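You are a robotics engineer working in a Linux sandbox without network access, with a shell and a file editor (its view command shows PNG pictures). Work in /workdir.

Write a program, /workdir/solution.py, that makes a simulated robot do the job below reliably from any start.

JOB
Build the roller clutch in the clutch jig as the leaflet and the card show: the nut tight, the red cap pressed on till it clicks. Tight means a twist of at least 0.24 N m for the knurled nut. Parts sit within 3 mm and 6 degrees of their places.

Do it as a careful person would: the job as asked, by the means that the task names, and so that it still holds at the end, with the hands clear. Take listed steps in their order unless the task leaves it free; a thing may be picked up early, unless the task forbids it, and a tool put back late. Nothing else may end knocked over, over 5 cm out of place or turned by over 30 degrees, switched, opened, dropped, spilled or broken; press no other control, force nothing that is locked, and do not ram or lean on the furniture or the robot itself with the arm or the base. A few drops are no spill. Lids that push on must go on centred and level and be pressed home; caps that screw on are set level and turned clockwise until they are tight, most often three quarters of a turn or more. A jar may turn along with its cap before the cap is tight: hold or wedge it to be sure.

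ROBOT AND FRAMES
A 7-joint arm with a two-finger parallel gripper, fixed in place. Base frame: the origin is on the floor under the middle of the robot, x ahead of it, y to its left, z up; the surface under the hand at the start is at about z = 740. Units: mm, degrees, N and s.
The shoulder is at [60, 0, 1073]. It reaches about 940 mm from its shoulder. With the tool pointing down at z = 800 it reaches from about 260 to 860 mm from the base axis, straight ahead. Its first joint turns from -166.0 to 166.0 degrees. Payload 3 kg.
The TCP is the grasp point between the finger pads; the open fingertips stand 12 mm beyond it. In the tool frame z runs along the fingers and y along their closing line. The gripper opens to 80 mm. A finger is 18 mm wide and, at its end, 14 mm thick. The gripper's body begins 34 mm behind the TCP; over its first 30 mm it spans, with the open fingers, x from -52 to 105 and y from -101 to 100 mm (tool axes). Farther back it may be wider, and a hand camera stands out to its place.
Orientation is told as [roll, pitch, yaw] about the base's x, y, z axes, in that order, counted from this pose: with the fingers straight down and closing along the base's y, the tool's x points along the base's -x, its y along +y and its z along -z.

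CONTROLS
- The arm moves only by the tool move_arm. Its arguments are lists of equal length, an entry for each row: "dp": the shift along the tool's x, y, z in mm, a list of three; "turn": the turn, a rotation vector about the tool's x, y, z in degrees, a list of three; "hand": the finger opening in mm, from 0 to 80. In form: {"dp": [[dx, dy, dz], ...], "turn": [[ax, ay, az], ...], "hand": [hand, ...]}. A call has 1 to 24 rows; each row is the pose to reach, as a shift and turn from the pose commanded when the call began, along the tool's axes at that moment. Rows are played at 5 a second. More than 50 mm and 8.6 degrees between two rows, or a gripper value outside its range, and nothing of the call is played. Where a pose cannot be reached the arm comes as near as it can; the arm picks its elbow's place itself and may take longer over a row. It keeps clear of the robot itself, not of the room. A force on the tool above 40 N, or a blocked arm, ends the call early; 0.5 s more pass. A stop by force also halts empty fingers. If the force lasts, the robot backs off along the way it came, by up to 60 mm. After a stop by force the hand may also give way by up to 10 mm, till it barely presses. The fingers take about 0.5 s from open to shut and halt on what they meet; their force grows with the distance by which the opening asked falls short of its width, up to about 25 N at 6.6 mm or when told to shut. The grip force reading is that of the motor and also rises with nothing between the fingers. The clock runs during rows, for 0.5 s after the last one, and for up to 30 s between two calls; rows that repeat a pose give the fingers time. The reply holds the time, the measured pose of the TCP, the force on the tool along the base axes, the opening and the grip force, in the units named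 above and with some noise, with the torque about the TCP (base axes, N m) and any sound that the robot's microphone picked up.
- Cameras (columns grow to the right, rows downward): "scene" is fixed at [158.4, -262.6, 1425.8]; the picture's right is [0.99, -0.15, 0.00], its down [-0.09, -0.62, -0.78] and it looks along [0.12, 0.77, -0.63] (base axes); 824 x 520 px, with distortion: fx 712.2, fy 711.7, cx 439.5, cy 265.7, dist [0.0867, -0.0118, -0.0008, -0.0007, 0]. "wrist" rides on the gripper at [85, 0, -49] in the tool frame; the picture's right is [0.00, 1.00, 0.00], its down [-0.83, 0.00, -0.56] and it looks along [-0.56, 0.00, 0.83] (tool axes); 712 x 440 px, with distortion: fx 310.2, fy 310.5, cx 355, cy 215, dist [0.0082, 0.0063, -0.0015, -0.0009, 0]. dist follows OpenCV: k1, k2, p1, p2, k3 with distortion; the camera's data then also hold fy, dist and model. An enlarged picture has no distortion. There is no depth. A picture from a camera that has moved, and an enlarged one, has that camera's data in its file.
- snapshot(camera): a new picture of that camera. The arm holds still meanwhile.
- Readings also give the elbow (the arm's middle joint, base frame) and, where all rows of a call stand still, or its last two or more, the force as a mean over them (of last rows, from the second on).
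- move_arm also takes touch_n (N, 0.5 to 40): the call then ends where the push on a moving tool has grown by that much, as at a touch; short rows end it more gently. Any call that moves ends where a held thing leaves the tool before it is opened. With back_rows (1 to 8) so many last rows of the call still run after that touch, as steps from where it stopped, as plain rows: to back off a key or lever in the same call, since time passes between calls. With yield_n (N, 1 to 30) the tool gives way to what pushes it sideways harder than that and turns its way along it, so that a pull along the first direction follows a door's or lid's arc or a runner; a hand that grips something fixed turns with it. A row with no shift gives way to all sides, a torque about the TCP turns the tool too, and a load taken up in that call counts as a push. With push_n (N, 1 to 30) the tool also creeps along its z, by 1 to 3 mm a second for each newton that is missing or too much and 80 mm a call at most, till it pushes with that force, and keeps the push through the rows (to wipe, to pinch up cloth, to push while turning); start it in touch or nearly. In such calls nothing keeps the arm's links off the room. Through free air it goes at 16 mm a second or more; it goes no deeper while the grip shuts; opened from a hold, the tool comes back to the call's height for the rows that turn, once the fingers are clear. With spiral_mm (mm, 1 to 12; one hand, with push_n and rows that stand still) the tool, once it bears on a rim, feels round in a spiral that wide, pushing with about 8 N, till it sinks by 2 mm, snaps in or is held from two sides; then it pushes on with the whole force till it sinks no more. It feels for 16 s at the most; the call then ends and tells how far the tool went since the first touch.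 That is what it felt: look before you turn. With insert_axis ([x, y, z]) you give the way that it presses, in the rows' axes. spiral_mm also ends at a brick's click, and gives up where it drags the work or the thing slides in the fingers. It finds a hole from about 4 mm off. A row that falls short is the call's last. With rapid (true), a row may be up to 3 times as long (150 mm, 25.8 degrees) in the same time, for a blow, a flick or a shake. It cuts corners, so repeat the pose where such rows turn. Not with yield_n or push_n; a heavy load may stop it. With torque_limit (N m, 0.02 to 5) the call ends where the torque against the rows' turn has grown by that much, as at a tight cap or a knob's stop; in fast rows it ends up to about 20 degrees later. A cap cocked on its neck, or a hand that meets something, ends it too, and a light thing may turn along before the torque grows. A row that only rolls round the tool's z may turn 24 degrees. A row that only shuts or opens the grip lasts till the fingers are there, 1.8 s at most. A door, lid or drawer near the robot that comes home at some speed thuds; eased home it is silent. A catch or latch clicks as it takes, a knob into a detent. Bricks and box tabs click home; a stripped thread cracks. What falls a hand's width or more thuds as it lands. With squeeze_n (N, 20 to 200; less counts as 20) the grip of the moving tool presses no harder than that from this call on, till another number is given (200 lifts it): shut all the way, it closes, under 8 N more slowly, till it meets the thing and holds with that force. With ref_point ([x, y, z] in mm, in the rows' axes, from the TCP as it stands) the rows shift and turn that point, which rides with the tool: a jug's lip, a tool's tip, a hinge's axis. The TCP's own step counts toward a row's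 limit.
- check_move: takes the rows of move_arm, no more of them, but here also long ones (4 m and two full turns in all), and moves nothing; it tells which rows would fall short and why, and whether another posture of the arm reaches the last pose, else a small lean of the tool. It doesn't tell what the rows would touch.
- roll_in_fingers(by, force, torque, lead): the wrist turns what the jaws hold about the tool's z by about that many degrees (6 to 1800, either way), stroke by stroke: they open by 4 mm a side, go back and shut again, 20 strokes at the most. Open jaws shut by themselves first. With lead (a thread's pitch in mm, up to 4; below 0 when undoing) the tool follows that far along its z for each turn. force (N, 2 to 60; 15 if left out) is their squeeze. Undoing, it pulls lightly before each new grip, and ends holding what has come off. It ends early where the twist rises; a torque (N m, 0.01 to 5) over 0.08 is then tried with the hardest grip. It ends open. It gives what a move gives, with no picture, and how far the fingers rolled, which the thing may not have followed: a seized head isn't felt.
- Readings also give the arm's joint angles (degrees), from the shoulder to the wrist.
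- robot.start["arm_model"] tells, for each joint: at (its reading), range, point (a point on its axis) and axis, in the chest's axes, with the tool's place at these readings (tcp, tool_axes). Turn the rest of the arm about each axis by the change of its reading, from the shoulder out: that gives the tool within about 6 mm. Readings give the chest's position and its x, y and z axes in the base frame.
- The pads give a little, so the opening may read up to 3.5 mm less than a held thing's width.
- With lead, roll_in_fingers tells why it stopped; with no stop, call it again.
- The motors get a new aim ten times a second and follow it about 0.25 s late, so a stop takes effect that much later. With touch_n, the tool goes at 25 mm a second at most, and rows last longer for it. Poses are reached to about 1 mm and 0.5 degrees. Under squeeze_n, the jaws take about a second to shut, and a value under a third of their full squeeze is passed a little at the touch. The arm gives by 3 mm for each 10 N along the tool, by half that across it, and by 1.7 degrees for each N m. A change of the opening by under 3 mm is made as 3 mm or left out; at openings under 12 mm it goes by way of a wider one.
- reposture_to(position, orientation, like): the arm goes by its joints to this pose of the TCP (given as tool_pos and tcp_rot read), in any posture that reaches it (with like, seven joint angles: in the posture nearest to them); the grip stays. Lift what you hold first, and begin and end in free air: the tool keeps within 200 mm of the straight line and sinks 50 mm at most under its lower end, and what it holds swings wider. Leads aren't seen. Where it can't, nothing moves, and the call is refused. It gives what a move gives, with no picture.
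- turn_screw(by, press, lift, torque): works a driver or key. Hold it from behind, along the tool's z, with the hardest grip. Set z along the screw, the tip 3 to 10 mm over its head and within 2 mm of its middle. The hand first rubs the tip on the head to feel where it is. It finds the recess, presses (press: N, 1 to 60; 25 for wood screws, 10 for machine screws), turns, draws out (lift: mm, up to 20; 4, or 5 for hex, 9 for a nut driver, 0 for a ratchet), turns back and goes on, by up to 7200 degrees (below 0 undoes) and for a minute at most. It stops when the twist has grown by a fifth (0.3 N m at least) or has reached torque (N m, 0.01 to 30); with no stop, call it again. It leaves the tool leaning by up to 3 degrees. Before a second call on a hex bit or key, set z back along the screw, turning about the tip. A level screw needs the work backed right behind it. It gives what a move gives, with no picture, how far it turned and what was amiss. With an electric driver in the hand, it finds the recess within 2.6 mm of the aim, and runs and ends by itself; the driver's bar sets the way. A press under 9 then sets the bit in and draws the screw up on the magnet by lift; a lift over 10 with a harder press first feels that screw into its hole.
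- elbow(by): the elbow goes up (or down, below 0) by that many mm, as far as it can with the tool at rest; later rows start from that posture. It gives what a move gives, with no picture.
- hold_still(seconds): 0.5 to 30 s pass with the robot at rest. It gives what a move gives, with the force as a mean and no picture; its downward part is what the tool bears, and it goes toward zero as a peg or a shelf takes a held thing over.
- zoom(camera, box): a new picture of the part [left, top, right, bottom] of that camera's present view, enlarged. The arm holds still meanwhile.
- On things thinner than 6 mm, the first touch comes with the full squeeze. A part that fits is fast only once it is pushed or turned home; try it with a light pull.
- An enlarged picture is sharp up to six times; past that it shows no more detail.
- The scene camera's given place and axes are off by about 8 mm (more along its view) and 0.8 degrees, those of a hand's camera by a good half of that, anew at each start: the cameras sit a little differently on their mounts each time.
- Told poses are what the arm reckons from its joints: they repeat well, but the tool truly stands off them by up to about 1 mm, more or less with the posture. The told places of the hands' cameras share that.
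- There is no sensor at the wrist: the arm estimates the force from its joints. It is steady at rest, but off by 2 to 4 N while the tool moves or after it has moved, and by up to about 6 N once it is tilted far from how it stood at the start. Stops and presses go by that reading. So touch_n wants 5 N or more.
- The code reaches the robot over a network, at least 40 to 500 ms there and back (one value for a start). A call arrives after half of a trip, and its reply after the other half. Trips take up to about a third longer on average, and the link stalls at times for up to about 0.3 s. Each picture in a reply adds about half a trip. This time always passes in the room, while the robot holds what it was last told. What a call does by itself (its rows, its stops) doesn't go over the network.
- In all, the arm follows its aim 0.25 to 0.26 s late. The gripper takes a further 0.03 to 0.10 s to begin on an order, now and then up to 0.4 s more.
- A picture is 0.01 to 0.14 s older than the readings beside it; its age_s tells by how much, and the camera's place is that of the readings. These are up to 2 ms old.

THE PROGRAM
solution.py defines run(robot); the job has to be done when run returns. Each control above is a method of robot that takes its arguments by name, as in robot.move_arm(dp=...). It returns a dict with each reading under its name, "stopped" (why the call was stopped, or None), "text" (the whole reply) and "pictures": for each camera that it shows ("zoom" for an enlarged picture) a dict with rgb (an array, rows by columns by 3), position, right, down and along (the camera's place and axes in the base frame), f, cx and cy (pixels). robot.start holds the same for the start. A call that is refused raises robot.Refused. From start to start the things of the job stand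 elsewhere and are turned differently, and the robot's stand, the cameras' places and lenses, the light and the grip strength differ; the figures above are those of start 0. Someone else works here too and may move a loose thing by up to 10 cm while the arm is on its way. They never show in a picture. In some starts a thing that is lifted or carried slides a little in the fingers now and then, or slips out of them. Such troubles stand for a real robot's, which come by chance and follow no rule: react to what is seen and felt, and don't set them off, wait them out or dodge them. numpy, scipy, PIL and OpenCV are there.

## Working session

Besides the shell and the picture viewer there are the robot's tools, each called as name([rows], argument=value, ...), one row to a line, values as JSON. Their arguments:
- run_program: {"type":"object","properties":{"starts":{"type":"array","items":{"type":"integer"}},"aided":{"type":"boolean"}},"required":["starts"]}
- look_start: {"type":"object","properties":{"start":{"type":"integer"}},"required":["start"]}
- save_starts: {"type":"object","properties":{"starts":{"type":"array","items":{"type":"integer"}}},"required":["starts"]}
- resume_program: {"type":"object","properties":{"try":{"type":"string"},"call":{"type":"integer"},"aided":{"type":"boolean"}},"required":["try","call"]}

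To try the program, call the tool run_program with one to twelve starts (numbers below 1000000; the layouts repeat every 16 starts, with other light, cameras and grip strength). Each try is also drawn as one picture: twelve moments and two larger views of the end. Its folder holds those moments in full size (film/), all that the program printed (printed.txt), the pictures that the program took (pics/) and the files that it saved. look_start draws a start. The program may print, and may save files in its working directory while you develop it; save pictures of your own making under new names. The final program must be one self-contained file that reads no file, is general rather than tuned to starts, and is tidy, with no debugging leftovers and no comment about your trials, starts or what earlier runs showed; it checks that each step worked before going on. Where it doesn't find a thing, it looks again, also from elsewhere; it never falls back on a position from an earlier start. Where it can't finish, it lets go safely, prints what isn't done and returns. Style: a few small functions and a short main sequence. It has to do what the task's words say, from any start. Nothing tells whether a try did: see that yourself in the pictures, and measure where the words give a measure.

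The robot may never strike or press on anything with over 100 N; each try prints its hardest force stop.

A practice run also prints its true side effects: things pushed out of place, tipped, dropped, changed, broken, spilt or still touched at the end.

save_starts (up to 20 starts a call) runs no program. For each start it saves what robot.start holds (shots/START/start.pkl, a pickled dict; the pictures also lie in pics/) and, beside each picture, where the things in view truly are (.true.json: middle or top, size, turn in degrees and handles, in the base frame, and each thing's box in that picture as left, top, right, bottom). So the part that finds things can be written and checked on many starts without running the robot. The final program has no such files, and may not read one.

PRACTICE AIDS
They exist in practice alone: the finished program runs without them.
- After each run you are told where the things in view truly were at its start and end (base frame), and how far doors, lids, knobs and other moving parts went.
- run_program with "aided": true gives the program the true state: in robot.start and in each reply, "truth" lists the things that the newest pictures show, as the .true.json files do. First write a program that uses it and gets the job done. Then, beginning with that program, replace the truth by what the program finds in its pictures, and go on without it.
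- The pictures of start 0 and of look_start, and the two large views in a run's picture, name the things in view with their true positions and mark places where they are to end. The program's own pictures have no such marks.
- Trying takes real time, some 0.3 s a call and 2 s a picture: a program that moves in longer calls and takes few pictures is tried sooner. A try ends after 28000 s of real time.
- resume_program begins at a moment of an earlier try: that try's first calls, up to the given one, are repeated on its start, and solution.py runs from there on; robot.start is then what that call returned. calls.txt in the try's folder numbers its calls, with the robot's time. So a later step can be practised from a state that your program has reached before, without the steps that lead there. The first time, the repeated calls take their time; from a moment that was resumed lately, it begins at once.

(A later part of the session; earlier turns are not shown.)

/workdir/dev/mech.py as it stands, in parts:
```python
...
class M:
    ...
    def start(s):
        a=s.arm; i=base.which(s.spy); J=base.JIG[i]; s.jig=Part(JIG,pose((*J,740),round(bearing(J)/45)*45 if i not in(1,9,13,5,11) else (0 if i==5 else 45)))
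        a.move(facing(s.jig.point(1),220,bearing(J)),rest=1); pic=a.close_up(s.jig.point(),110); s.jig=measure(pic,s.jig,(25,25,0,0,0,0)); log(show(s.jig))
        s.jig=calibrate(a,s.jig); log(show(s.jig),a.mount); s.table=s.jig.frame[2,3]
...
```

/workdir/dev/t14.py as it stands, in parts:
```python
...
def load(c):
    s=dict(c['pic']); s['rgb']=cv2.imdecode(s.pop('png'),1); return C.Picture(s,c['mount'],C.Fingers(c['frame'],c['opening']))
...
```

```bash
cd /workdir; cat dev/p5_find_calib.py dev/p7_job.py; cat solution.py
```

```text
# ---------------------------------------------------------------- finding the jig

def facing(point, distance, yaw, pitch=0.0):
    """The tool's pose with the point this far ahead of the TCP."""
    return tool_pose(point, yaw, pitch) @ pose((0, 0, -distance))


def overhead(heading, reach):
    """A pose over everything on the bench, from which the hand camera looks nearly straight down."""
    place = carried(pose(SHOULDER, heading), (np.clip(reach, 440, 645), 0, CEILING - SHOULDER[2]))
    return tool_pose(place, heading, 24)


def rough_jig(picture, frame, span, turn):
    """The jig within this span and turn of the pose, as a camera whose mount is not yet known shows it."""
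    return clearest(measure(picture, Part(JIG, shifted(frame, UP * height)), (span, span, 0, 0, 0, turn))
                    for height in (-10, 0, 10))


def calibrate(arm, jig):
    """Finds the true mount of the hand camera from several views of the jig. Returns the jig."""
    ahead, views = bearing(jig.point()), []
    for turn, pitch, distance, aside in ((0, 0, 220, 100), (0, 25, 130, 0), (-90, 0, 90, 0),
                                         (90, 25, 130, 0), (90, 0, 90, 0), (0, 0, 90, 0)):
        arm.hop(facing(jig.point(1), distance, ahead + turn, pitch) @ pose((0, aside, 0)))
        picture = arm.close_up(jig.point(), 80)
        seen = measure(picture, rough_jig(picture, jig.frame, 16, 4), (5, 5, 8, 0, 0, 0), slack=(5, 5, 8, 1, 1, 2))
        if seen.score > 0.4:
            views.append((picture, seen))
    if len(views) < 5:
        return None
    system = np.vstack([np.c_[np.eye(3), -picture.frame[:3, :3]] for picture, _ in views] + [0.2 * np.eye(6)[3:]])
    places = np.concatenate([seen.frame[:3, 3] for _, seen in views] + [np.zeros(3)])
    place, shift = np.split(np.linalg.lstsq(system, places, rcond=None)[0], 2)
    start, mount = pose(place, yaw_of(views[-1][1].frame)), arm.mount + np.r_[shift, 0, 0, 0]
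    edges = [visible_edges(picture, seen) for picture, seen in views]

    def scene(x):
        for picture, _ in views:
            picture.remount(mount + x[6:])
        return [(picture, nudged(start, x), e) for (picture, _), e in zip(views, edges)]

    x = refine(scene, np.array([5, 5, 5, 0, 0, 2, 5, 5, 5, 1, 1, 1]), (8, 6, 4, 3, 2, 2))
    scene(x)
    jig = Part(JIG, nudged(start, x))
    if np.median([match(picture, jig) for picture, _ in views]) < 0.45:
        return None
    arm.mount = mount + x[6:]
    return jig


def find_jig(arm):
    """Looks over the bench from one place after another. Returns the jig, or None."""
    ahead = bearing(arm.frame[:3, 3])
    for reach, turn in itertools.product((560, 660, 460), (0, -35, 35, -70, 70)):
        arm.hop(overhead(np.clip(ahead + turn, -150, 150), reach), hand=80)
        picture, plan = arm.snapshot(), Plan(arm.frame[:3, 3] * (1, 1, 0) + UP * TABLE)
        for point, radius in plan.spots(picture, plan.bare(picture), []):
            if radius > 45:
                seen = rough_jig(arm.close_up(point, 105), pose(point), 18, 45)
                if seen.score > 0.4 and (jig := calibrate(arm, seen)):
                    return jig
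                if seen.score > 0.4:
                    break
    return None


# ---------------------------------------------------------------- picking a part

def toppled(part):
    return part.kind.neck and 45 < part.tilt < 135


def standing_holds(part):
    """Ways to grip a part from its top: the tool's pose, the width between the fingers and a cost."""
    kind = part.kind
    frame = part.turned((180, 0, 0)).frame if part.frame[2, 2] < 0 and (kind.reversible or kind.neck) else part.frame
    for yaw, lean, side in itertools.product(range(0, 360, 90 if kind.square else 15), LEANS,
                                             (1, -1) if kind.aside else (1,)):
        height = kind.tips + 3 + 9 * abs(np.sin(np.radians(lean)))
        tool = frame @ tool_pose(UP * height, yaw, lean) @ pose((0, side * kind.aside, 3 - FINGERTIP))
        yield tool, kind.width, 0.4 * abs(lean) + 2 * (lean != 0) + 60 * abs(tool[2, 1]) + 2 * lean * (part.tilt > 90)


def lying_holds(part):
    """Ways to grip a toppled part: best leaning toward its top so as to stand it up, or else just to move it."""
    kind, (height, width), floor = part.kind, part.kind.neck, part.outline()[:, 2].min()
    for axis in [part.frame[:3, 2], -part.frame[:3, 2]][:1 + kind.reversible]:
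        neck, heading = part.point() + (height - kind.height / 2) * axis, np.degrees(np.arctan2(-axis[1], -axis[0]))
        grips = [(neck, turn, 0, width) for turn in (0, 180, 25, -25, 155, -155)]
        if kind is not SHAFT:
            grips += [(part.point(), turn, aside, kind.height) for turn in (90, -90) for aside in (0, 6, -6)]
        for (point, turn, aside, across), pitch in itertools.product(grips, (-22, -16, -8, 0, 8, 16, 32, 44)):
            tip = carried(pose(point, heading + turn), (aside, 0, -4))
            tip[2] = max(tip[2], floor + 1.2 + 9 * abs(np.sin(np.radians(pitch))))
            tool = tool_pose(tip, heading + turn, pitch) @ pose((0, 0, -FINGERTIP))
            moving = 70 + 0.3 * abs(pitch) + abs(aside) + 20 * bool(turn % 90)
            if part.distance(carried(tool, hand_points(across + 12))).min() > 0.5:
                yield tool, across, 3 * (22 + pitch) if turn == 0 and pitch < -8 else moving


def best_hold(bench, part):
    """The grip with most room and a clear view: the tool's pose in the part's frame, and the width."""
    tools, widths, costs = zip(*(lying_holds(part) if toppled(part) else standing_holds(part)))
    eyes = (np.array(tools) @ bench.arm.camera)[:, :3, 3] + UP * HOVER
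    costs = np.array(costs) + 40 * bench.screened(part, eyes) * part.standing
    index = bench.easiest(tools, costs, np.array([hand_points(width + 12) for width in widths]))
    return np.linalg.inv(part.frame) @ tools[index], widths[index]


def sight(bench, part, span):
    """Measures a standing part anew. Returns the picture, or None if the part is not there."""
    picture = bench.arm.close_up(part.point(), part.kind.extent + span)
    spans = (span, span, 0, 0, 0, span * part.kind.square)
    seen = clearest(measure(picture, replace(part, kind=kind), spans, bench.others())
                    for kind in KINDS if kind.name == part.kind.name)
    if seen.score < 0.4:
        return None
    part.kind, part.frame = seen.kind, seen.frame
    return picture


def approach(bench, part, hold, width):
    """Brings the open fingers over the part, measuring it on the way. Returns whether it is there."""
    bench.travel(shifted(part.frame @ hold, UP * 75), hand=80)
    if part.standing and not (far := sight(bench, part, 8)):
        return False
    bench.arm.move(shifted(part.frame @ hold, UP * HOVER), hand=width + 12, rest=1)
    if part.standing:
        if not (near := sight(bench, part, 3)):
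            bench.balked.append(part.frame @ hold)
            return False
        part.frame = fitted([far, near], [part], (2, 2, 0.5, 0, 0, 2 * part.kind.square), bench.others())[0].frame
    return True


def take(bench, part):
    """Grips a loose part. Returns whether it is in the fingers."""
    arm, (hold, width) = bench.arm, best_hold(bench, part)
    if not approach(bench, part, hold, width):
        return False
    goal = part.frame @ hold
    if arm.move(goal, step=6, touch_n=8) and arm.frame[2, 3] > goal[2, 3] + 2:
        bench.balked.append(goal)
        return False
    arm.grip(0, squeeze_n=part.kind.squeeze)
    if not width - 4 < arm.opening < width + 2:
        arm.grip(width + 12)
        return False
    held = np.linalg.inv(hold) @ pose(yaw=yaw_of(hold) if part.standing else 0)
    held[[0, 2], 3] = (np.linalg.inv(arm.frame) @ part.frame)[[0, 2], 3]
    arm.held, arm.width = Part(part.kind, held), width
    return True


def stances(held, points):
    """The tool's poses, at each pitch that clears the ground, with the held part resting at the origin."""
    for pitch in sorted(range(-24, 91, 2), key=abs):
        part = Part(held.kind, tool_pose((0, 0, 0), 0, pitch) @ held.frame)
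        tool = tool_pose(-part.point() * (1, 1, 0) - UP * part.outline()[:, 2].min(), 0, pitch)
        if carried(tool, points)[:, 2].min() > 0.6 or pitch == 0:
            yield tool, Part(held.kind, tool @ held.frame)


def set_down(bench):
    """Stands the held part on open ground, or else lays it where it can be stood up next. Returns where."""
    arm, points = bench.arm, hand_points(bench.arm.width + 12)
    tool, part = min(stances(arm.held, points),
                     key=lambda stance: round(min(3 * stance[1].tilt, 80 + abs(90 - stance[1].tilt))))
    grip = next(lying_holds(part))[0] if toppled(part) else tool
    spots = [pose(place, bearing(place) + turn) for place in bench.open_ground() for turn in range(-180, 180, 30)]
    both = np.vstack([points, carried(np.linalg.inv(tool) @ grip, points)])
    frames = [shifted(spot @ tool, UP * 3) for spot in spots]
    spot = spots[bench.easiest(frames, [strain(spot @ grip) for spot in spots], both)]
    bench.travel(shifted(spot @ tool, UP * 20))
    arm.move(shifted(spot @ tool, -UP), step=2, touch_n=6)
    arm.release(12)
    arm.move(shifted(arm.aim, UP * 75), step=15)
    return spot[:3, 3]


# ---------------------------------------------------------------- building a part in

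def places_of(bench, kind):
    """The free places where a part of this kind belongs."""
    host = bench.stack[0] if kind is SHAFT else bench.built(STARS[0] if kind in BAYS else SHAFT)[0]
    frame = host.frame @ pose((0, 0, kind.seat - host.kind.seat))
    if kind not in BAYS:
        return [frame]
    x, y = BAYS[kind]
    bays = [frame @ pose(yaw=90 * k) @ pose((x, y * bench.handedness(), 0)) for k in range(4)]
    return [bay for bay in bays if all(apart(bay[:3, 3], part.point()) > 10 for part in bench.built(kind))]


def in_place(bench, part):
    """The part at the height of its seat if it has come to stand in its place, or else None."""
    for place in places_of(bench, part.kind):
        off, turn = part.frame[:3, 3] - place[:3, 3], wrapped(yaw_of(place) - yaw_of(part.frame), 90)
        if part.standing and max(np.hypot(*off[:2]), abs(off[2])) < 3 and abs(turn) * part.kind.square < 5:
            return replace(part, frame=shifted(part.frame, -UP * off[2]))
    return None


def review(bench, picture, hiding=()):
    """Shifts the jig and all in it to where this picture shows them."""
    for part, seen in zip(bench.stack, fitted([picture], bench.stack, (1, 1, 1, 0, 0, 0.2), [*bench.loose, *hiding])):
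        part.frame = seen.frame


def clear_height(bench, frame, kind):
    """How far over this pose the fingers have room to let go of a part."""
    gaps = bench.room([shifted(frame, UP * height) for height in range(20)], hand_points(kind.width + 6))[0]
    return np.argmax(np.append(gaps > 0.6, True))


def best_attitude(bench, held):
    """The held part's attitude in its place that lets the hand come lowest and leaves it most room.

    A spring that lands askew rebounds the other way, so it leans away from the tooth, which then catches it.
    """
    lean = pose(roll=SPRING_LEAN * bench.handedness() * (held.kind is SPRING))
    turns = [lean @ pose(yaw=turn) for turn in range(0, 360, 90 if held.kind.square else 15)]
    frames = [places_of(bench, held.kind)[0] @ turn @ np.linalg.inv(held.frame) for turn in turns]
    drops = np.array([clear_height(bench, frame, held.kind) for frame in frames])
    frames = [shifted(frame, UP * (drop + 10)) for frame, drop in zip(frames, drops)]
    return turns[bench.easiest(frames, 5.0 * drops, hand_points(held.kind.width + 6))]


def check_hold(arm):
    """Looks whether the held part has slid in the fingers, and allows for it."""
    part = Part(arm.held.kind, arm.frame @ arm.held.frame)
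    picture = arm.close_up(part.point(), part.kind.extent + 8)
    seen = measure(picture, part, (0, 0, 7, 0, 0, 0), slack=(0.3, 0.3, 2, 2, 1, 0))
    if seen.score > 0.4 and np.abs(way(part.frame, seen.frame)[2]) > 1.5:
        arm.held.frame = np.linalg.inv(arm.frame) @ shifted(part.frame, UP * (seen.point() - part.point()))


def lower(arm, goal, heading):
    """Goes down by touch. From a rim it lifts and tries again a little aside, first along this heading.
    Returns whether it got down."""
    arm.move(goal, step=5, touch_n=7)
    around = [(1, angle) for angle in range(60, 360, 60) if angle % 180] + [(2, angle) for angle in range(30, 360, 30)]
    for radius, angle in [(1, 0), (1, 180), (2, 0), *around]:
        if arm.frame[2, 3] < goal[2, 3] + 3:
            return True
        aside, lifted = shifted(goal, carried(pose(yaw=heading + angle), (radius, 0, 0))), arm.frame[2, 3] + 2.5
        arm.move(raised(arm.aim, lifted), raised(aside, lifted), rest=1)
        arm.move(aside, step=2.5, touch_n=10)
    return arm.frame[2, 3] < goal[2, 3] + 3


def set_in(bench):
    """Carries the held part to its place and lets go there. Returns it as it should then sit,
    or None, with the part still held, if it does not go in."""
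    arm, held, kind = bench.arm, bench.arm.held, bench.arm.held.kind
    attitude, place = best_attitude(bench, held), places_of(bench, kind)[0]
    entry = max(part.point(1)[2] for part in bench.stack if kind not in BAYS or part.kind is not SHAFT) - place[2, 3]

    def tool_at(height):
        return places_of(bench, kind)[0] @ pose(UP * height) @ attitude @ np.linalg.inv(held.frame)

    bench.travel(tool_at(entry + 16))
    review(bench, arm.close_up(bench.stack[0].point(1), 85), [Part(kind, arm.frame @ held.frame)])
    check_hold(arm)
    drop = clear_height(bench, tool_at(0), kind)
    arm.move(tool_at(entry + 5), rest=1)
    if lower(arm, tool_at(drop or -0.7), yaw_of(place)):
        arm.release(6)
    arm.move(raised(arm.aim, tool_at(entry + 85)[2, 3]), step=25)
    return None if arm.held else Part(kind, places_of(bench, kind)[0] @ pose(yaw=yaw_of(attitude)))


def inspect(bench, new):
    """Measures everything in the jig anew, and adds the new part if it sits in its place."""
    arm = bench.arm
    arm.grip(80)
    picture = arm.close_up(bench.stack[0].point(1.5), 68)
    review(bench, picture, [new])
    bench.stack.append(new)
    for part in bench.stack[:0:-1]:
        span = 2.5 if part is new else 1
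        seen = measure(picture, part, (span, span, 0, 0, 0, 4 * (part.kind in STARS)), bench.others(part),
                       slack=(1, 1, 0, 0, 0, 1.0 * part.kind.square))
        if seen.score > 0.35:
            part.frame = seen.frame
        part.score = seen.score
    if new.score <= 0.35:
        bench.stack.remove(new)
    return new in bench.stack


def bring(bench, part):
    """Takes a loose part to its place. Returns it as it should then sit, or None, and where it was left."""
    if seated := in_place(bench, part):
        return seated, seated.point()
    try:
        if not take(bench, part):
            return None, part.point()
        if part.standing and (seated := set_in(bench)):
            return seated, seated.point()
        return None, set_down(bench)
    except Dropped:
        return None, bench.arm.frame[:3, 3]


def build_in(bench, kind):
    """Finds a part of this kind and builds it in, starting over where it is moved, slips or jams."""
    near = bench.stack[0].point()
    for _ in range(12):
        part = bench.find(kind, near)
        bench.arm.unwind()
        bench.loose.remove(part)
        seated, near = bring(bench, part)
        if seated and inspect(bench, seated):
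            return
    raise Unfinished(f"the {kind.name} does not go in")


# ---------------------------------------------------------------- the nut and the cap

def over_axis(bench, height):
    """The upright tool pose on the shaft's axis with the fingertips this high over the bench."""
    point = carried(bench.built(SHAFT)[0].frame, UP * (height + FINGERTIP - SHAFT.seat))
    return tool_pose(point, bearing(point) + 90)


def run_nut_down(bench):
    arm, foot = bench.arm, NUT.seat
    for _ in range(12):
        arm.hop(over_axis(bench, foot + 2), hand=47)
        stopped = arm.call("roll_in_fingers", by=360, force=15, torque=0.3, lead=PITCH)
        foot = max(NUT_HOME, foot - PITCH * arm.reply.get("fingers rolled", 0) / 360)
        if stopped and foot < NUT_HOME + 2:
            return


def torque_nut(bench):
    """Turns the nut until the twist has twice risen to the limit. Returns whether it did."""
    arm, firm = bench.arm, 0
    for _ in range(16):
        arm.hop(over_axis(bench, NUT_HOME + 1.5), hand=47)
        arm.grip(0)
        firm += "torque" in (arm.move(*[arm.aim @ pose(yaw=2 * k) for k in range(1, 21)], torque_limit=0.36) or "")
        arm.grip(47)
        if firm == 2:
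            return True
    return False


def tighten_nut(bench):
    arm = bench.arm
    bench.travel(over_axis(bench, 125), hand=47)
    review(bench, arm.close_up(bench.stack[0].point(1), 85))
    run_nut_down(bench)
    firm = torque_nut(bench)
    arm.move(over_axis(bench, 115))
    nut = bench.stack.pop()
    if not (inspect(bench, replace(nut, frame=shifted(nut.frame, UP * (NUT_HOME - NUT.seat)))) and firm):
        raise Unfinished("the nut is not tight")


def press_cap(bench):
    arm = bench.arm
    bench.travel(over_axis(bench, 125), hand=0)
    for force in (15, 22, 30):
        arm.move(over_axis(bench, CAP.seat + CAP.height + 3), rest=1)
        arm.move(over_axis(bench, CAP.seat + CAP.height - 12), step=1.5, touch_n=force)
        if any("snap" in sound or "click" in sound for sound in arm.heard):
            return
    raise Unfinished("the cap did not click")


# ---------------------------------------------------------------- the job

def assemble(bench):
    bench.survey()
    for kind in SEQUENCE:
        bench.arm.heard.clear()
        build_in(bench, kind)
        if kind is NUT:
            tighten_nut(bench)
    press_cap(bench)


def give_up(bench, reason):
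    """Tells what is left to do, and puts down what is in the fingers: on open ground, or else where it is."""
    left = [kind.name for kind in SEQUENCE[len(bench.stack) - 1:]]
    print(f"Not done: {reason}." + f" Not built in: {', '.join(left)}." * bool(left))
    arm = bench.arm
    with contextlib.suppress(Unfinished):
        if arm.held:
            set_down(bench)
    with contextlib.suppress(Unfinished):
        if arm.held:
            arm.move(shifted(arm.aim, UP * (bench.table - arm.aim[2, 3])), step=4, touch_n=6)
            arm.release(12)


def run(robot):
    arm = Arm(robot)
    jig = find_jig(arm)
    if not jig:
        print("Not done: the jig was not found, so nothing is built.")
        return
    bench = Bench(arm, jig)
    try:
        assemble(bench)
        print("The clutch is built: the nut is tight and the cap has clicked.")
    except (Unfinished, robot.Refused) as reason:
        give_up(bench, reason)
    arm.rise(bench.table + 220, step=25)
import sys; sys.path.insert(0,'/workdir/dev')
from harness import *
import clutch as C
def run(robot):
    spy=Spy(robot); arm=C.Arm(spy); S=robot.start
    J=lambda: (np.round(arm.reply['joint angles']).astype(int).tolist(),np.round(arm.reply['elbow']).tolist(),np.round(arm.reply['tool_pos']).tolist())
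    def rep(w,g,like=None):
        ori=[0,float(np.degrees(np.arcsin(g[2,0]))),float(C.yaw_of(g))]
        try: arm.call('reposture_to',position=g[:3,3].tolist(),orientation=ori,**({} if like is None else dict(like=[float(v) for v in like]))); print(w,*J()); return True
        except robot.Refused as e: print(w,'refused',str(e)[:22])
    h=C.bearing(arm.aim[:3,3])
    for turn in range(30,300,30):
        for yaw in (h+turn,):
            rep(turn,C.tool_pose(C.overhead(h+turn,0)[:3,3],yaw))
        if rep(' home',C.overhead(0,560),[0,17,0,88,0,100,0]): break
```

```bash
cd /workdir; cat dev/p6_bench.py dev/p4_bench.py; sed -n 1,80p dev/p1_shapes.py
```

```text
# ---------------------------------------------------------------- room for the hand

def patch(xs, ys, z):
    """Points at most 7 mm apart on a rectangle across the tool's z."""
    return np.array(list(itertools.product(*[np.linspace(a, b, int(abs(b - a) / 7) + 2) for a, b in (xs, ys)], [z])))


def hand_points(opening):
    """The underside of the hand: fingers, body, connector, camera and wrist."""
    fingers = [patch((-9, 9), (side * opening / 2, side * (opening / 2 + thickness)), z)
               for side in (1, -1) for z, thickness in ((FINGERTIP, 14), (-4, 14), (-18, 24))]
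    return np.vstack([*fingers, patch((-21, 21), (-101, 101), -34), patch((72, 112), (-15, 15), -34),
                      *[patch((-52, -28), (-17, 17), z) for z in (-38, -52, -66)], patch((-30, 30), (-86, -86), -130),
                      rings((55, -100), (55, -200), (60, -300))[::8, :3]])


class Bench:
    """What is known of the bench: the jig, the parts built in, the loose ones and the free ground."""

    def __init__(self, arm, jig):
        self.arm, self.stack, self.loose, self.balked = arm, [jig], [], []
        self.table, self.plan = jig.frame[2, 3], Plan(jig.frame[:3, 3])
        self.free = np.zeros((Plan.COUNT, Plan.COUNT), bool)
        self.elbow_room = None

    def others(self, part=None):
        return [other for other in self.stack + self.loose if other is not part]

    def built(self, kind):
        return [part for part in self.stack if part.kind.name == kind.name]

    def handedness(self):
        return next((star.kind.hand for star in self.built(STARS[0])), 1)

    def missing(self, kind):
        return (sum(k.name == kind.name for k in SEQUENCE)
                > sum(part.kind.name == kind.name for part in self.others()))

    def survey(self):
        middle = self.stack[0].point()
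        for turn, farther in ((0, -110), (-26, -30), (0, 110), (26, -30)):
            for point, radius in self.scan(overhead(bearing(middle) + turn, apart(middle, SHOULDER) + farther), middle):
                self.identify(point, radius)

    def scan(self, viewpoint, near):
        """Looks down on the bench and drops the parts that have gone. Then yields, the nearest first,
        each spot that no known part accounts for."""
        self.arm.hop(viewpoint, hand=80)
        picture = self.arm.snapshot()
        bare = self.plan.bare(picture)
        self.loose = [part for part in self.loose if bare[self.plan.hidden(picture, [part], 0)].mean() < 0.9]
        spots = self.plan.spots(picture, bare, self.others())
        for point, radius in sorted(spots, key=lambda spot: apart(spot[0], near)):
            if any(map(self.missing, KINDS)) and not self.plan.read(self.plan.hidden(picture, self.others()), point):
                yield point, radius
        self.free |= bare | self.plan.hidden(picture, self.others(), 8)
        self.elbow_room = self.plan.clearance(self.free)

    def identify(self, point, radius, sought=None):
        """Looks from where the hand is for an upright part at this spot. Returns whether it has noted one.

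        A part that is being sought may have fallen askew, so it is left for a closer look.
        """
        kinds = [kind for kind in KINDS if 0.6 * kind.radius - 2 < radius < 1.3 * kind.radius + 5]
        if not kinds:
            return False
        picture = self.arm.close_up(point, max(kind.extent for kind in kinds) + 18)
        slant = (picture.eye - point) * (1, 1, 0) / (picture.eye - point)[2]
        part = clearest(measure(picture, Part(kind, pose(point + 0.6 * min(kind.height, 20) * slant)),
                                (10, 10, 0, 0, 0, 45 * kind.square), self.others()) for kind in kinds)
        if part.score > 0.45 and part.kind.name != sought and self.possible(part, 2.5) and colour_fits([picture], part):
            self.loose.append(part)
        return part in self.loose

    def look_round(self, name, point, span, heights=(0,)):
        """Looks from three sides for a part within span of the point, at these heights over it."""
        kinds, pictures, asides = [kind for kind in KINDS if kind.name == name], [], np.arange(-180, 180, 30)
        self.arm.unwind()
        for turn, pitch, distance in ((0, 24, 170), (-90, 0, 115), (90, 0, 115)):
            frames = [facing(point, distance, bearing(point) + turn + aside, pitch) for aside in asides]
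            self.travel(frames[self.easiest(frames, 0.15 * np.abs(asides), hand_points(80))], hand=80)
            pictures.append(self.arm.close_up(point, span + kinds[0].extent + 0.8 * max(heights)))
        return fallen(pictures, kinds, point, span, heights, self.others(), self.possible)

    def locate(self, kind, point, span):
        """The best fit for a part that may lie anyhow, and on anything, within span of the point."""
        heaps = [part.point(1)[2] - self.table for part in self.others() if apart(part.point(), point) < span + 10]
        heights = np.arange(0, max(heaps, default=0) + 15, 28)
        point = point * (1, 1, 0) + UP * (self.table + min(kind.radius, kind.height / 2) + heights.mean())
        part = self.look_round(kind.name, point, span, heights - heights.mean())
        if part and 0.18 < part.score < 0.6 and span > 2 * kind.extent:
            part = self.look_round(kind.name, part.point(), 8)
        if not part:
            return None
        if part.tilt < 5:
            part.frame = pose(part.point() - UP * kind.height / 2, yaw_of(part.frame))
        height = (part.point(0)[2] if part.standing else part.outline()[:, 2].min()) - self.table
        return replace(part, frame=shifted(part.frame, -UP * height * (height < 2)))

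    def possible(self, part, tolerance):
        """Whether a part can lie so, with the bench and the known parts where they are."""
        points = part.outline()
        return (points[:, 2].min() > self.table - tolerance
                and all(other.distance(points).min() > -tolerance for other in self.stack)
                and all(np.linalg.norm(other.point() - part.point()) > 8 for other in self.loose))

    def arrivals(self, kind, viewpoint, near):
        """Scans the bench and notes the upright parts. Yields the spots on what was free ground before,
        where a part of this kind may have fallen."""
        for point, radius in self.scan(viewpoint, near):
            fresh = self.plan.read(self.plan.depth(self.free), point) > 3 + radius / 2
            if not self.identify(point, radius, kind.name if fresh else None) and fresh and radius < kind.extent + 8:
                yield point

    def find(self, kind, near):
        """A loose part of this kind. If one is missing, it looks again: first near, then all over."""
        middle = self.stack[0].point()
        views = [overhead(bearing(near), apart(near, SHOULDER))]
        views += [overhead(bearing(middle) + turn, reach) for reach in (560, 440) for turn in (0, -25, 25, -45)]
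        for viewpoint in views:
            if not self.missing(kind):
                break
            places, fits = [(point, 10 + 0.7 * kind.extent) for point in self.arrivals(kind, viewpoint, near)], []
            for point, span in places[:3] + [(near, 55), (middle, 65)] * (viewpoint is views[0]):
                if self.missing(kind) and all(part.score < 0.45 for part in fits):
                    with contextlib.suppress(OutOfReach):
                        fits += filter(None, [self.locate(kind, point, span)])
            if fits and clearest(fits).score > 0.27:
                self.loose.append(clearest(fits))
                break
        for part in self.loose[::-1]:
            if part.kind.name == kind.name:
                return part
        raise Unfinished(f"the {kind.name} was not found")

    def open_ground(self):
        """A few places within easy reach that have most room around them."""
        points = self.plan.points[::15, ::15].reshape(-1, 3)
        room = np.min([self.plan.read(self.plan.depth(self.free), points),
                       *[apart(points, part.point()) - part.kind.radius for part in self.others()]], 0)
        handy = carried(pose(SHOULDER, bearing(self.stack[0].point())), (450, 0, 0))
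        return points[np.argsort(0.08 * apart(points, handy) - np.minimum(room, 70))[:12:2]]

    def room(self, frames, points):
        """For each pose, how far its points keep from the bench and the parts, from the foot of whatever else
        stands on the bench, and from the faces of such things if they lean back like the leaflet."""
        frames = np.array(frames)
        points = points @ frames[:, :3, :3].transpose(0, 2, 1) + frames[:, None, :3, 3]
        height, corners = points[..., 2] - self.table, (points.min((0, 1)), points.max((0, 1)))
        gap = np.minimum(4 * height - 2, 50)
        for part in self.others():
            if np.linalg.norm(np.clip(part.point(), *corners) - part.point()) < part.kind.extent + 20:
                gap = np.minimum(gap, part.distance(points))
        wall = np.maximum(self.plan.read(self.elbow_room, points), height - STAND)
        return gap.min(1), wall.min(1), (wall + 0.4 * height).min(1)

    def screened(self, part, eyes):
        """For each place of the camera, the share of the part's edges that other parts hide from it."""
        lines = np.linspace(part.outline()[::len(part.kind.edges) // 16], eyes[:, None], 20)
        return np.any([other.covers(lines) for other in self.others(part)], (0, 1)).mean(-1)

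    def easiest(self, frames, costs, points):
        """The index of the reachable pose that leaves the hand most room, with its cost counted in."""
        gap, wall, face = self.room(frames, points)
        costs = (costs + np.array([strain(frame) for frame in frames]) + np.maximum(10 - gap, 0)
                 + 15 * np.maximum(4 - gap, 0) + 0.2 * np.maximum(25 - wall, 0) + 2 * np.maximum(12 - face, 0))
        for tried in self.balked:
            costs += [100 * (np.linalg.norm(way(tried, frame)) < 10) for frame in frames]
        order = [index for index in np.argsort(costs) if gap[index] > 0 and face[index] > -5]
        for count in (15, 60):
            for index in order[:count]:
                if self.arm.reaches(frames[index]):
                    return index
            self.arm.retreat()
        raise OutOfReach("a place is out of reach")

    def route(self, goal, points):
        """The lowest way to the goal on which these points of the hand keep clear."""
        for height in [*np.arange(max(self.arm.aim[2, 3], goal[2, 3]), CEILING, 15), CEILING]:
            start, end = raised(self.arm.aim, height), raised(goal, height)
            for turn_first in (None, True, False):
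                middle = swing(start, end, 2)[0]
                if turn_first is not None:
                    middle[:3, :3] = (end if turn_first else start)[:3, :3]
                path = [start, *swing(start, middle, 12), *swing(middle, end, 12)]
                gap, wall, _ = self.room(path, points)
                if height >= CEILING or (gap.min() > 15 and wall.min() > min(20, wall[0], wall[-1]) - 4):
                    return [*path[::3], goal]

    def travel(self, goal, hand=None):
        """Takes the hand and what it holds to the goal; if it does not get there, by a higher way."""
        arm, points = self.arm, hand_points(self.arm.hand if hand is None else hand)
        if arm.held:
            points = np.vstack([points, carried(arm.held.frame, arm.held.kind.edges[::4, :3])])
        for _ in range(2):
            arm.move(*self.route(goal, points), hand=hand, step=25 if arm.held else 45, rest=1)
            if np.abs(way(arm.frame, goal)).max() < 3:
                return
            arm.rise(CEILING)
        raise OutOfReach("the way is blocked")

# ---------------------------------------------------------------- the bench seen from above

class Plan:
    """A square grid laid on the bench around a point."""
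    CELL, COUNT = 2.0, 700

    def __init__(self, middle):
        self.corner = middle - np.array([1, 1, 0]) * self.CELL * self.COUNT / 2
        self.points = self.point(np.moveaxis(np.mgrid[:self.COUNT, :self.COUNT], 0, -1))
        self.tint = self.light = None

    def point(self, cell):
        return self.corner + self.CELL * np.concatenate([cell, 0 * cell[..., :1]], -1)

    def cell(self, points):
        return (points[..., :2] - self.corner[:2]) / self.CELL

    def read(self, grid, points):
        i, j = np.moveaxis(np.clip(self.cell(points).round().astype(int), 0, self.COUNT - 1), -1, 0)
        return grid[i, j]

    def hull(self, points):
        mask = np.zeros((self.COUNT, self.COUNT), np.uint8)
        corners = cv2.convexHull(self.cell(points)[:, ::-1].round().astype(np.int32))
        return cv2.fillConvexPoly(mask, corners, 1) > 0

    def depth(self, mask):
        """For each cell of the mask, its distance from the mask's border."""
        return ndimage.distance_transform_edt(mask) * self.CELL

    def bare(self, picture):
        """Where the picture shows the bench, in light or in shade. Its colour is taken from the first picture."""
        logs = np.log(sample(picture.smooth, picture.project(self.points)) + 3)
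        tint, shown = logs[..., [0, 2]] - logs[..., [1]], picture.shows(self.points)
        if self.tint is None:
            green = shown & (tint[..., 0] < np.percentile(tint[shown][:, 0], 30)) & (logs[..., 1] > 3.5)
            self.tint, self.light = np.median(tint[green], 0), np.median(logs[green][:, 1])
        alike = np.linalg.norm((tint - self.tint) * (1, 0.8), axis=-1) < 0.115
        return shown & alike & (logs[..., 1] > self.light - 1.1)

    def hidden(self, picture, parts, margin=4.0):
        """The cells that these parts hide from the camera."""
        mask = np.zeros((self.COUNT, self.COUNT), bool)
        for part in parts:
            rays = part.outline() - picture.eye
            ground = picture.eye + rays * (self.corner[2] - picture.eye[2]) / rays[:, 2:]
            mask |= self.hull(np.vstack([ground, part.outline()]))
        return self.depth(~mask) <= margin if parts else mask

    def clearance(self, free):
        """For each cell, its distance from the ground that taller things may stand on (below 0 on it).

        That is all ground not seen to be free, but for thin strips and what lies toward the robot.
        """
        seen = self.points[self.depth(free) > 20]
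        free = free | (self.hull(np.vstack([seen, SHOULDER + rings((250, 0))[:, :3]])) & ~self.hull(seen))
        blocked = self.depth(self.depth(~free) <= 22) <= 22
        return self.depth(~blocked) - self.depth(blocked)

    def spots(self, picture, bare, known):
        """Middle and inner radius of each patch on the bench that no known part accounts for."""
        bare = bare | self.hidden(picture, known)
        labels, _ = ndimage.label(bare)
        bare &= np.bincount(labels.ravel())[labels] * self.CELL ** 2 > 80 ** 2
        depth = ndimage.gaussian_filter(self.depth(~bare), 0.7)
        peaks = np.argwhere((depth == ndimage.maximum_filter(depth, 7)) & (depth > 3.3) & (depth < 75))
        found = []
        for cell in sorted(peaks, key=lambda cell: -depth[tuple(cell)]):
            point, radius = self.point(cell), depth[tuple(cell)]
            around = point + rings((1.45 * radius + 8, 0))[:, :3]
            if self.read(bare, around).mean() > 0.5 and all(np.linalg.norm(point - p) > r + 2 for p, r in found):
                found.append((point, radius))
        return found
"""Builds the roller clutch in its jig.

The hand camera is calibrated on the jig. Each part is then found from above, measured by fitting
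its edges, gripped, measured again in the fingers, set in by touch and inspected in its place.
Lengths are in mm and angles in degrees; a pose is a 4 x 4 matrix in the base frame.
"""
import contextlib
import copy
import itertools
from dataclasses import dataclass, replace
from functools import cached_property

import cv2
import numpy as np
from scipy import ndimage
from scipy.spatial.transform import Rotation

TABLE = 740.0                                   # nominal height of the bench
STAND = 275.0                                   # nothing on the bench is taller than this
CEILING = 1110.0                                # at this height the hand passes over everything
SHOULDER = np.array([60.0, 0.0, 1073.0])
FINGERTIP = 12.0                                # how far the fingertips stand beyond the TCP
HOVER = 18.0                                    # how far over its grip the hand takes a last look at a part
LEANS = (0, 8, -8, 16, -16, 24, 32)             # pitches at which the hand still clears the bench
UP = np.array([0.0, 0.0, 1.0])


class Unfinished(Exception):
    """The job cannot go on; the text says why."""


class OutOfReach(Unfinished):
    """The hand cannot get to a place."""


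class Dropped(Unfinished):
    """The held part has slipped out of the fingers."""


# ---------------------------------------------------------------- poses

def pose(position=(0, 0, 0), yaw=0.0, pitch=0.0, roll=0.0):
    result = np.eye(4)
    result[:3, :3] = Rotation.from_euler("xyz", [roll, pitch, yaw], degrees=True).as_matrix()
    result[:3, 3] = position
    return result


def tool_pose(position, yaw, pitch=0.0, roll=0.0):
    """The tool's pose for angles as the robot tells them: all zero is fingers down."""
    return pose(position, yaw, pitch, roll) @ np.diag([-1.0, 1.0, -1.0, 1.0])


def carried(frame, points):
    return np.asarray(points, float) @ frame[:3, :3].T + frame[:3, 3]


def shifted(frame, by):
    return pose(by) @ frame


def raised(frame, height):
    return shifted(frame, UP * max(0, height - frame[2, 3]))


def nudged(frame, change):
    """The frame moved by (shift, rotation vector) along its own axes."""
    step = pose(change[:3])
    step[:3, :3] = Rotation.from_rotvec(change[3:6], degrees=True).as_matrix()
    return frame @ step


def yaw_of(frame):
    """The heading that the frame's y axis gives; a lean about that axis leaves it alone."""
    return np.degrees(np.arctan2(-frame[0, 1], frame[1, 1]))


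def bearing(point):
    return np.degrees(np.arctan2(point[1] - SHOULDER[1], point[0] - SHOULDER[0]))
```

```bash
cd /workdir; cat runs/055*/printed.txt; cat dev/ed.py; cat dev/watch.py; python3 - <<'E'
import pickle,glob,numpy as np
for f in sorted(glob.glob('shots/*/start.pkl')):
    s=pickle.load(open(f,'rb'))
    print(f.split('/')[1], np.round(s['joint angles']).astype(int).tolist(), np.round(s['tool_pos']).astype(int).tolist(), np.round(s['tcp_rot']).tolist(), round(np.degrees(np.arctan2(s['tool_pos'][1],s['tool_pos'][0]-60))))
E
```

```text
30 [135, -21, 15, 134, 6, 66, -5] [73.0, -43.0, 1396.0] [-326.0, 212.0, 1110.0]
 home refused it found no way there;
60 [102, -54, 61, 131, 45, 85, -37] [38.0, -243.0, 1290.0] [-380.0, -9.0, 1110.0]
 home [1, 17, -1, 88, 0, 99, 0] [231.0, 1.0, 1351.0] [620.0, -1.0, 1110.0]
def sub(f,*pairs):
    s=open(f).read()
    for a,b in pairs:
        assert s.count(a)==1,(f,a,s.count(a)); s=s.replace(a,b)
    open(f,'w').write(s)
def cut(f,start,end,new):
    s=open(f).read(); a=s.index(start); b=s.index(end,a) if end else len(s); open(f,'w').write(s[:a]+new+s[b:])
"""dev wrapper: runs clutch.run with logging hooks"""
from harness import *
import clutch as C, traceback
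from mech import overlay, show
def hook(owner,name,after):
    f=getattr(owner,name)
    def g(*a,**k):
        r=f(*a,**k); after(r,*a,**k); return r
    setattr(owner,name,g)
S={}
def truth_near(p):
    T=[t for t in (S['spy'].truth or []) if t['name']==p.kind.name]
    if not T: return ''
    t=min(T,key=lambda t:np.linalg.norm(np.array(t['centre'])-p.point())); return f" | T {t['centre']} y{t['yaw']} t{t['tilt']} z{t['foot_top_z']}"
def tag(n): return f"o_{S['spy'].n:04d}_{n}"
def keep(r,*a,**k): S['pic']=r
hook(C.Arm,'picture',keep)
def m(r,pic,guess,*a,**k): S['last']=r; log('      measure',show(r))
hook(C,'measure',m)
def ident(r,b,point,radius,sought=None):
    new=b.loose and b.loose[-1] is not S.get('lastloose')
    if new: S['lastloose']=b.loose[-1]
    log('IDENT',point,round(radius,1),show(b.loose[-1])+truth_near(b.loose[-1]) if new else None)
hook(C.Bench,'identify',ident)
def survey(r,b):
    S['bench']=b; log('SURVEY',[p.kind.name.split()[-1] for p in b.loose],'missing',[k.name for k in C.KINDS if b.missing(k)])
    im=np.dstack([np.clip(128+b.elbow_room*2,0,255),b.free*120,(b.elbow_room>0)*100]).astype(np.uint8)
    for p in b.others(): cv2.circle(im,tuple(b.plan.cell(p.point())[::-1].astype(int).tolist()),int(p.kind.radius/2),(255,255,255),1)
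    cv2.imwrite('o_map.png',im[::-1,::-1])
hook(C.Bench,'survey',survey)
hook(C.Bench,'__init__',lambda r,b,*a: S.update(bench=b))
hook(C,'find_jig',lambda r,arm: log('JIG',r and show(r),arm.mount))
def easiest(r,b,frames,costs,points):
    f=frames[r]; log('EASIEST',f[:3,3],'twist',round(C.twist_of(f)),'lean',round(np.degrees(np.arcsin(f[2,0]))),'room',np.array(b.room([f],points[r] if points.ndim==3 else points)).ravel(),'strain',round(C.strain(f),1),'cost',round(costs[r],1))
hook(C.Bench,'easiest',easiest)
def sight(r,b,part,span):
    log('SIGHT',r is not None,show(part)+truth_near(part))
    if r is None: overlay(S['pic'],[part],tag('nosight'))
hook(C,'sight',sight)
hook(C,'take',lambda r,b,part: log('TAKE',r,show(part),'held',b.arm.held and show(b.arm.held)))
CASES=[]
def case(what,**k):
    p=S['pic']; q={a:b for a,b in p.shot.items() if a!='rgb'}; q['png']=cv2.imencode('.png',p.rgb)[1]
    CASES.append(dict(what=what,n=S['spy'].n,pic=q,mount=S['bench'].arm.mount,frame=p.fingers.frame,opening=p.fingers.opening,truth=S['spy'].truth,**k))
PK=lambda p:([C.JIG,*C.KINDS].index(p.kind) if p.kind in [C.JIG,*C.KINDS] else -1,p.frame.copy())
_ch=C.check_hold
def check_hold(arm):
    before=arm.held.frame.copy(); r=_ch(arm); w=C.Part(arm.held.kind,arm.frame@arm.held.frame)
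    log('INHAND',r,show(arm.held,before)+truth_near(w)); overlay(S['pic'],[w],tag('hand')); case('hand',held=(PK(arm.held)[0],before)); return r
C.check_hold=check_hold
hook(C.Arm,'unwind',lambda r,a: S['spy'].n>CHAOS.get('calls',9999) and 1/0)
hook(C,'set_down',lambda r,b: log('SETDOWN',r))
def pack(p):
    q={a:b for a,b in p.shot.items() if a!='rgb'}; q['png']=cv2.imencode('.png',p.rgb)[1]; return dict(pic=q,mount=S['bench'].arm.mount,frame=p.fingers.frame,opening=p.fingers.opening)
_fa=C.fallen
def fallen(pictures,kinds,point,span,heights,known,possible):
    t=time.process_time(); r=_fa(pictures,kinds,point,span,heights,known,possible); b=S['bench']; S['views']=pictures
    CASES.append(dict(what='fallen',n=S['spy'].n,views=[pack(p) for p in pictures],kinds=[PK(C.Part(k,np.eye(4)))[0] for k in kinds],point=point,span=span,heights=heights,stack=[PK(p) for p in b.stack],loose=[PK(p) for p in b.loose],truth=S['spy'].truth))
    log('FALLEN',kinds[0].name,point,round(span),heights,'cpu %.0f'%(time.process_time()-t),r and (round(r.score,2),round(r.tilt))); return r
C.fallen=fallen
_lo=C.Bench.locate
def locate(b,kind,point,span):
    S['views']=[]; r=_lo(b,kind,point,span); new=[r] if r else []
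    log('LOCATE',*[f"{np.round(p.point(),1)} tilt {p.tilt:.0f} s{p.score:.2f}"+truth_near(p) for p in new])
    for i,p in enumerate(S['views']): overlay(p,new,tag(f'loc{i}'))
    return r
C.Bench.locate=locate
_lw=C.lower
def lower(arm,goal,beyond):
    if arm.held.kind.name.split()[-1] in CHAOS.get('always',{}): CHAOS.setdefault('off',{})[arm.held.kind.name.split()[-1]]=CHAOS['always'][arm.held.kind.name.split()[-1]]
    off=CHAOS.get('off',{}).pop(arm.held.kind.name.split()[-1],0)
    if off:
        a=S['rng'].uniform(0,6.3); d=off*np.array([np.cos(a),np.sin(a),0]); goal=C.shifted(goal,d); arm.move(C.shifted(arm.aim,d),rest=1); log('CHAOS off',d)
    return _lw(arm,goal,beyond)
C.lower=lower
CHAOS=dict(p=0,lean=0,kinds=None,frac=(.15,1),last=None)
_tr=C.Bench.travel
def travel(b,goal,hand=None):
    a=b.arm; rng=S['rng']; key=len(b.stack)
    if a.held and key not in S['done'] and a.held.kind.name.split()[-1] in (CHAOS['kinds'] or [a.held.kind.name.split()[-1]]):
        S['done'].add(key)
        if rng.random()<CHAOS.get(a.held.kind.name.split()[-1],CHAOS['p']):
            pts=np.vstack([C.hand_points(0),C.carried(a.held.frame,a.held.kind.edges[::4,:3])]); path=b.route(goal,pts); k=max(2,min(int(round(rng.uniform(*CHAOS['frac'])*8)),8))
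            lean=C.pose(pitch=-35*(a.held.kind.neck!=() and rng.random()<CHAOS['lean']))
            log('CHAOS',a.held.kind.name,k); print('chaos',a.held.kind.name.split()[-1],k,end='; ')
            a.move(*path[:k-1],path[k-1]@lean,step=25); a.held=None
            a.move(path[k]@lean,step=25,hand=a.width+10); a.grip(0); raise C.Dropped('(on purpose)')
    return _tr(b,goal,hand)
C.Bench.travel=travel
_tn=C.tighten_nut
def tighten(b):
    if CHAOS['last']: raise C.Unfinished('(end of practice)')
    _tn(b)
C.tighten_nut=tighten
def review(r,b,pic,hiding=()):
    log('REVIEW',show(b.stack[0]))
hook(C,'review',review)
hook(C,'best_attitude',lambda r,b,h: log('RELEASE',round(C.yaw_of(r))))
hook(C,'lower',lambda r,arm,goal,beyond: log('LOWER',r,'off',arm.frame[:3,3]-goal[:3,3]))
def inspect(r,b,new):
    log('INSPECT',r,show(new,b.stack[0].frame)+truth_near(new)); overlay(S['pic'],b.stack[1:]+[new]*(not r),tag('built')); case('built',stack=[PK(p) for p in b.stack],new=PK(new),ok=r)
hook(C,'inspect',inspect)
def dropped(self,*a):
    Exception.__init__(self,*a); log('EVENT',type(self).__name__,*a); 'purpose' in a[0] or 'a place' in a[0] or print('event:',*a)
C.Unfinished.__init__=dropped
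def run(robot):
    S['rng']=np.random.default_rng(int(time.time()*1000)%100000); S['done']=set(); S['spy']=spy=Spy(robot); t=time.time()
    try: C.run(spy)
    except C.Unfinished as e: print('UNFINISHED',e); log('UNFINISHED',e)
    except Exception: log(traceback.format_exc()); print(traceback.format_exc()[-150:])
    pickle.dump(CASES,open('cases.pkl','wb'))
    log('WALL',round(time.time()-t),{k:round(v) for k,v in spy.wall.items()})
0 [57, -16, -7, 140, -2, 56, 51] [348, 338, 1047] [0.0, 0.0, 0.0] 50
1 [27, -20, 2, 140, 1, 60, 28] [440, 206, 1069] [0.0, 0.0, -0.0] 28
10 [79, -9, 1, 126, 0, 63, 80] [144, 492, 1091] [0.0, -0.0, 0.0] 80
1000 [1, -10, 0, 129, 0, 62, 1] [548, 6, 1081] [0.0, 0.0, 0.0] 1
1001 [52, -8, 0, 136, 0, 52, 52] [356, 379, 1020] [0.0, 0.0, -0.0] 52
1002 [38, -15, 60, 137, 16, 52, 87] [-13, 471, 1006] [0.0, 0.0, -0.0] 99
1003 [47, -18, 1, 138, 0, 60, 48] [353, 333, 1073] [0.0, 0.0, 0.0] 49
1004 [66, -2, 2, 123, 0, 59, 68] [264, 492, 1054] [0.0, 0.0, -0.0] 67
1005 [92, -1, 4, 121, 0, 60, 96] [7, 536, 1063] [0.0, 0.0, 0.0] 96
1006 [57, -4, 0, 123, 0, 61, 58] [342, 443, 1073] [0.0, 0.0, 0.0] 58
1007 [38, -14, 0, 138, 0, 56, 38] [417, 283, 1044] [0.0, 0.0, 0.0] 38
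1008 [51, -3, 0, 126, 0, 57, 51] [386, 405, 1043] [0.0, 0.0, 0.0] 51
1009 [42, -8, 0, 140, 0, 48, 42] [410, 312, 997] [0.0, 0.0, 0.0] 42
1010 [-14, -30, -18, 157, -12, 52, -23] [368, -192, 1010] [0.0, 0.0, 0.0] -32
1011 [76, -26, 2, 150, 1, 56, 77] [140, 381, 1040] [0.0, 0.0, -0.0] 78
1012 [21, -22, -53, 141, -22, 55, -17] [432, -249, 1017] [0.0, 0.0, 0.0] -34
1013 [33, -14, 1, 145, 0, 48, 34] [420, 243, 1000] [0.0, 0.0, 0.0] 34
1014 [69, -9, 0, 138, 0, 51, 69] [227, 438, 1014] [0.0, -0.0, 0.0] 69
1015 [18, -5, 0, 136, 0, 50, 18] [521, 155, 1001] [0.0, 0.0, 0.0] 19
1016 [5, -8, -9, 138, -2, 50, -3] [532, -36, 1008] [0.0, 0.0, 0.0] -4
1017 [76, -27, 7, 154, 4, 53, 80] [102, 374, 1022] [0.0, 0.0, 0.0] 84
1018 [44, -10, 0, 132, 0, 58, 44] [406, 341, 1060] [0.0, 0.0, -0.0] 45
1019 [76, -1, 1, 125, 0, 56, 77] [176, 515, 1040] [0.0, 0.0, -0.0] 77
11 [80, -2, 11, 135, 1, 47, 90] [54, 495, 983] [0.0, 0.0, 0.0] 91
12 [76, -33, 8, 150, 5, 63, 80] [98, 362, 1072] [0.0, 0.0, 0.0] 84
13 [32, -14, 1, 146, 0, 48, 32] [426, 232, 995] [0.0, 0.0, 0.0] 32
14 [71, -26, 30, 146, 15, 58, 91] [-31, 397, 1043] [0.0, 0.0, 0.0] 103
15 [74, -23, 30, 141, 13, 60, 96] [-57, 414, 1062] [0.0, -0.0, -0.0] 106
2 [-8, -25, -15, 146, -8, 58, -18] [430, -166, 1056] [-0.0, 0.0, 0.0] -24
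26 [58, -15, 47, 129, 12, 62, 98] [-84, 468, 1076] [-0.0, 0.0, -0.0] 107
3 [45, -17, 0, 140, 0, 57, 45] [372, 311, 1053] [0.0, 0.0, 0.0] 45
4 [-4, -16, -1, 147, 0, 48, -4] [484, -36, 1000] [0.0, 0.0, 0.0] -5
42 [83, -10, 30, 131, 6, 58, 109] [-134, 451, 1057] [0.0, 0.0, 0.0] 113
5 [32, -21, 1, 138, 0, 63, 33] [422, 236, 1087] [0.0, 0.0, 0.0] 33
6 [34, -16, 0, 143, 0, 53, 34] [418, 246, 1027] [0.0, 0.0, 0.0] 34
64 [126, 8, -17, 118, 3, 54, 108] [-136, 536, 1012] [0.0, 0.0, 0.0] 110
7 [42, -14, 1, 144, 0, 51, 42] [385, 295, 1014] [0.0, 0.0, 0.0] 42
73 [62, -3, 55, 124, 3, 58, 115] [-183, 470, 1048] [0.0, 0.0, 0.0] 117
79 [89, -8, 26, 126, 4, 61, 113] [-158, 459, 1072] [0.0, 0.0, 0.0] 115
8 [-2, -24, -2, 142, -1, 62, -3] [472, -28, 1084] [0.0, 0.0, 0.0] -4
89 [56, -43, 56, 136, 35, 74, 92] [-161, 365, 1093] [0.0, 0.0, 0.0] 121
9 [45, -8, 0, 132, 0, 57, 45] [405, 348, 1048] [0.0, 0.0, -0.0] 45
```

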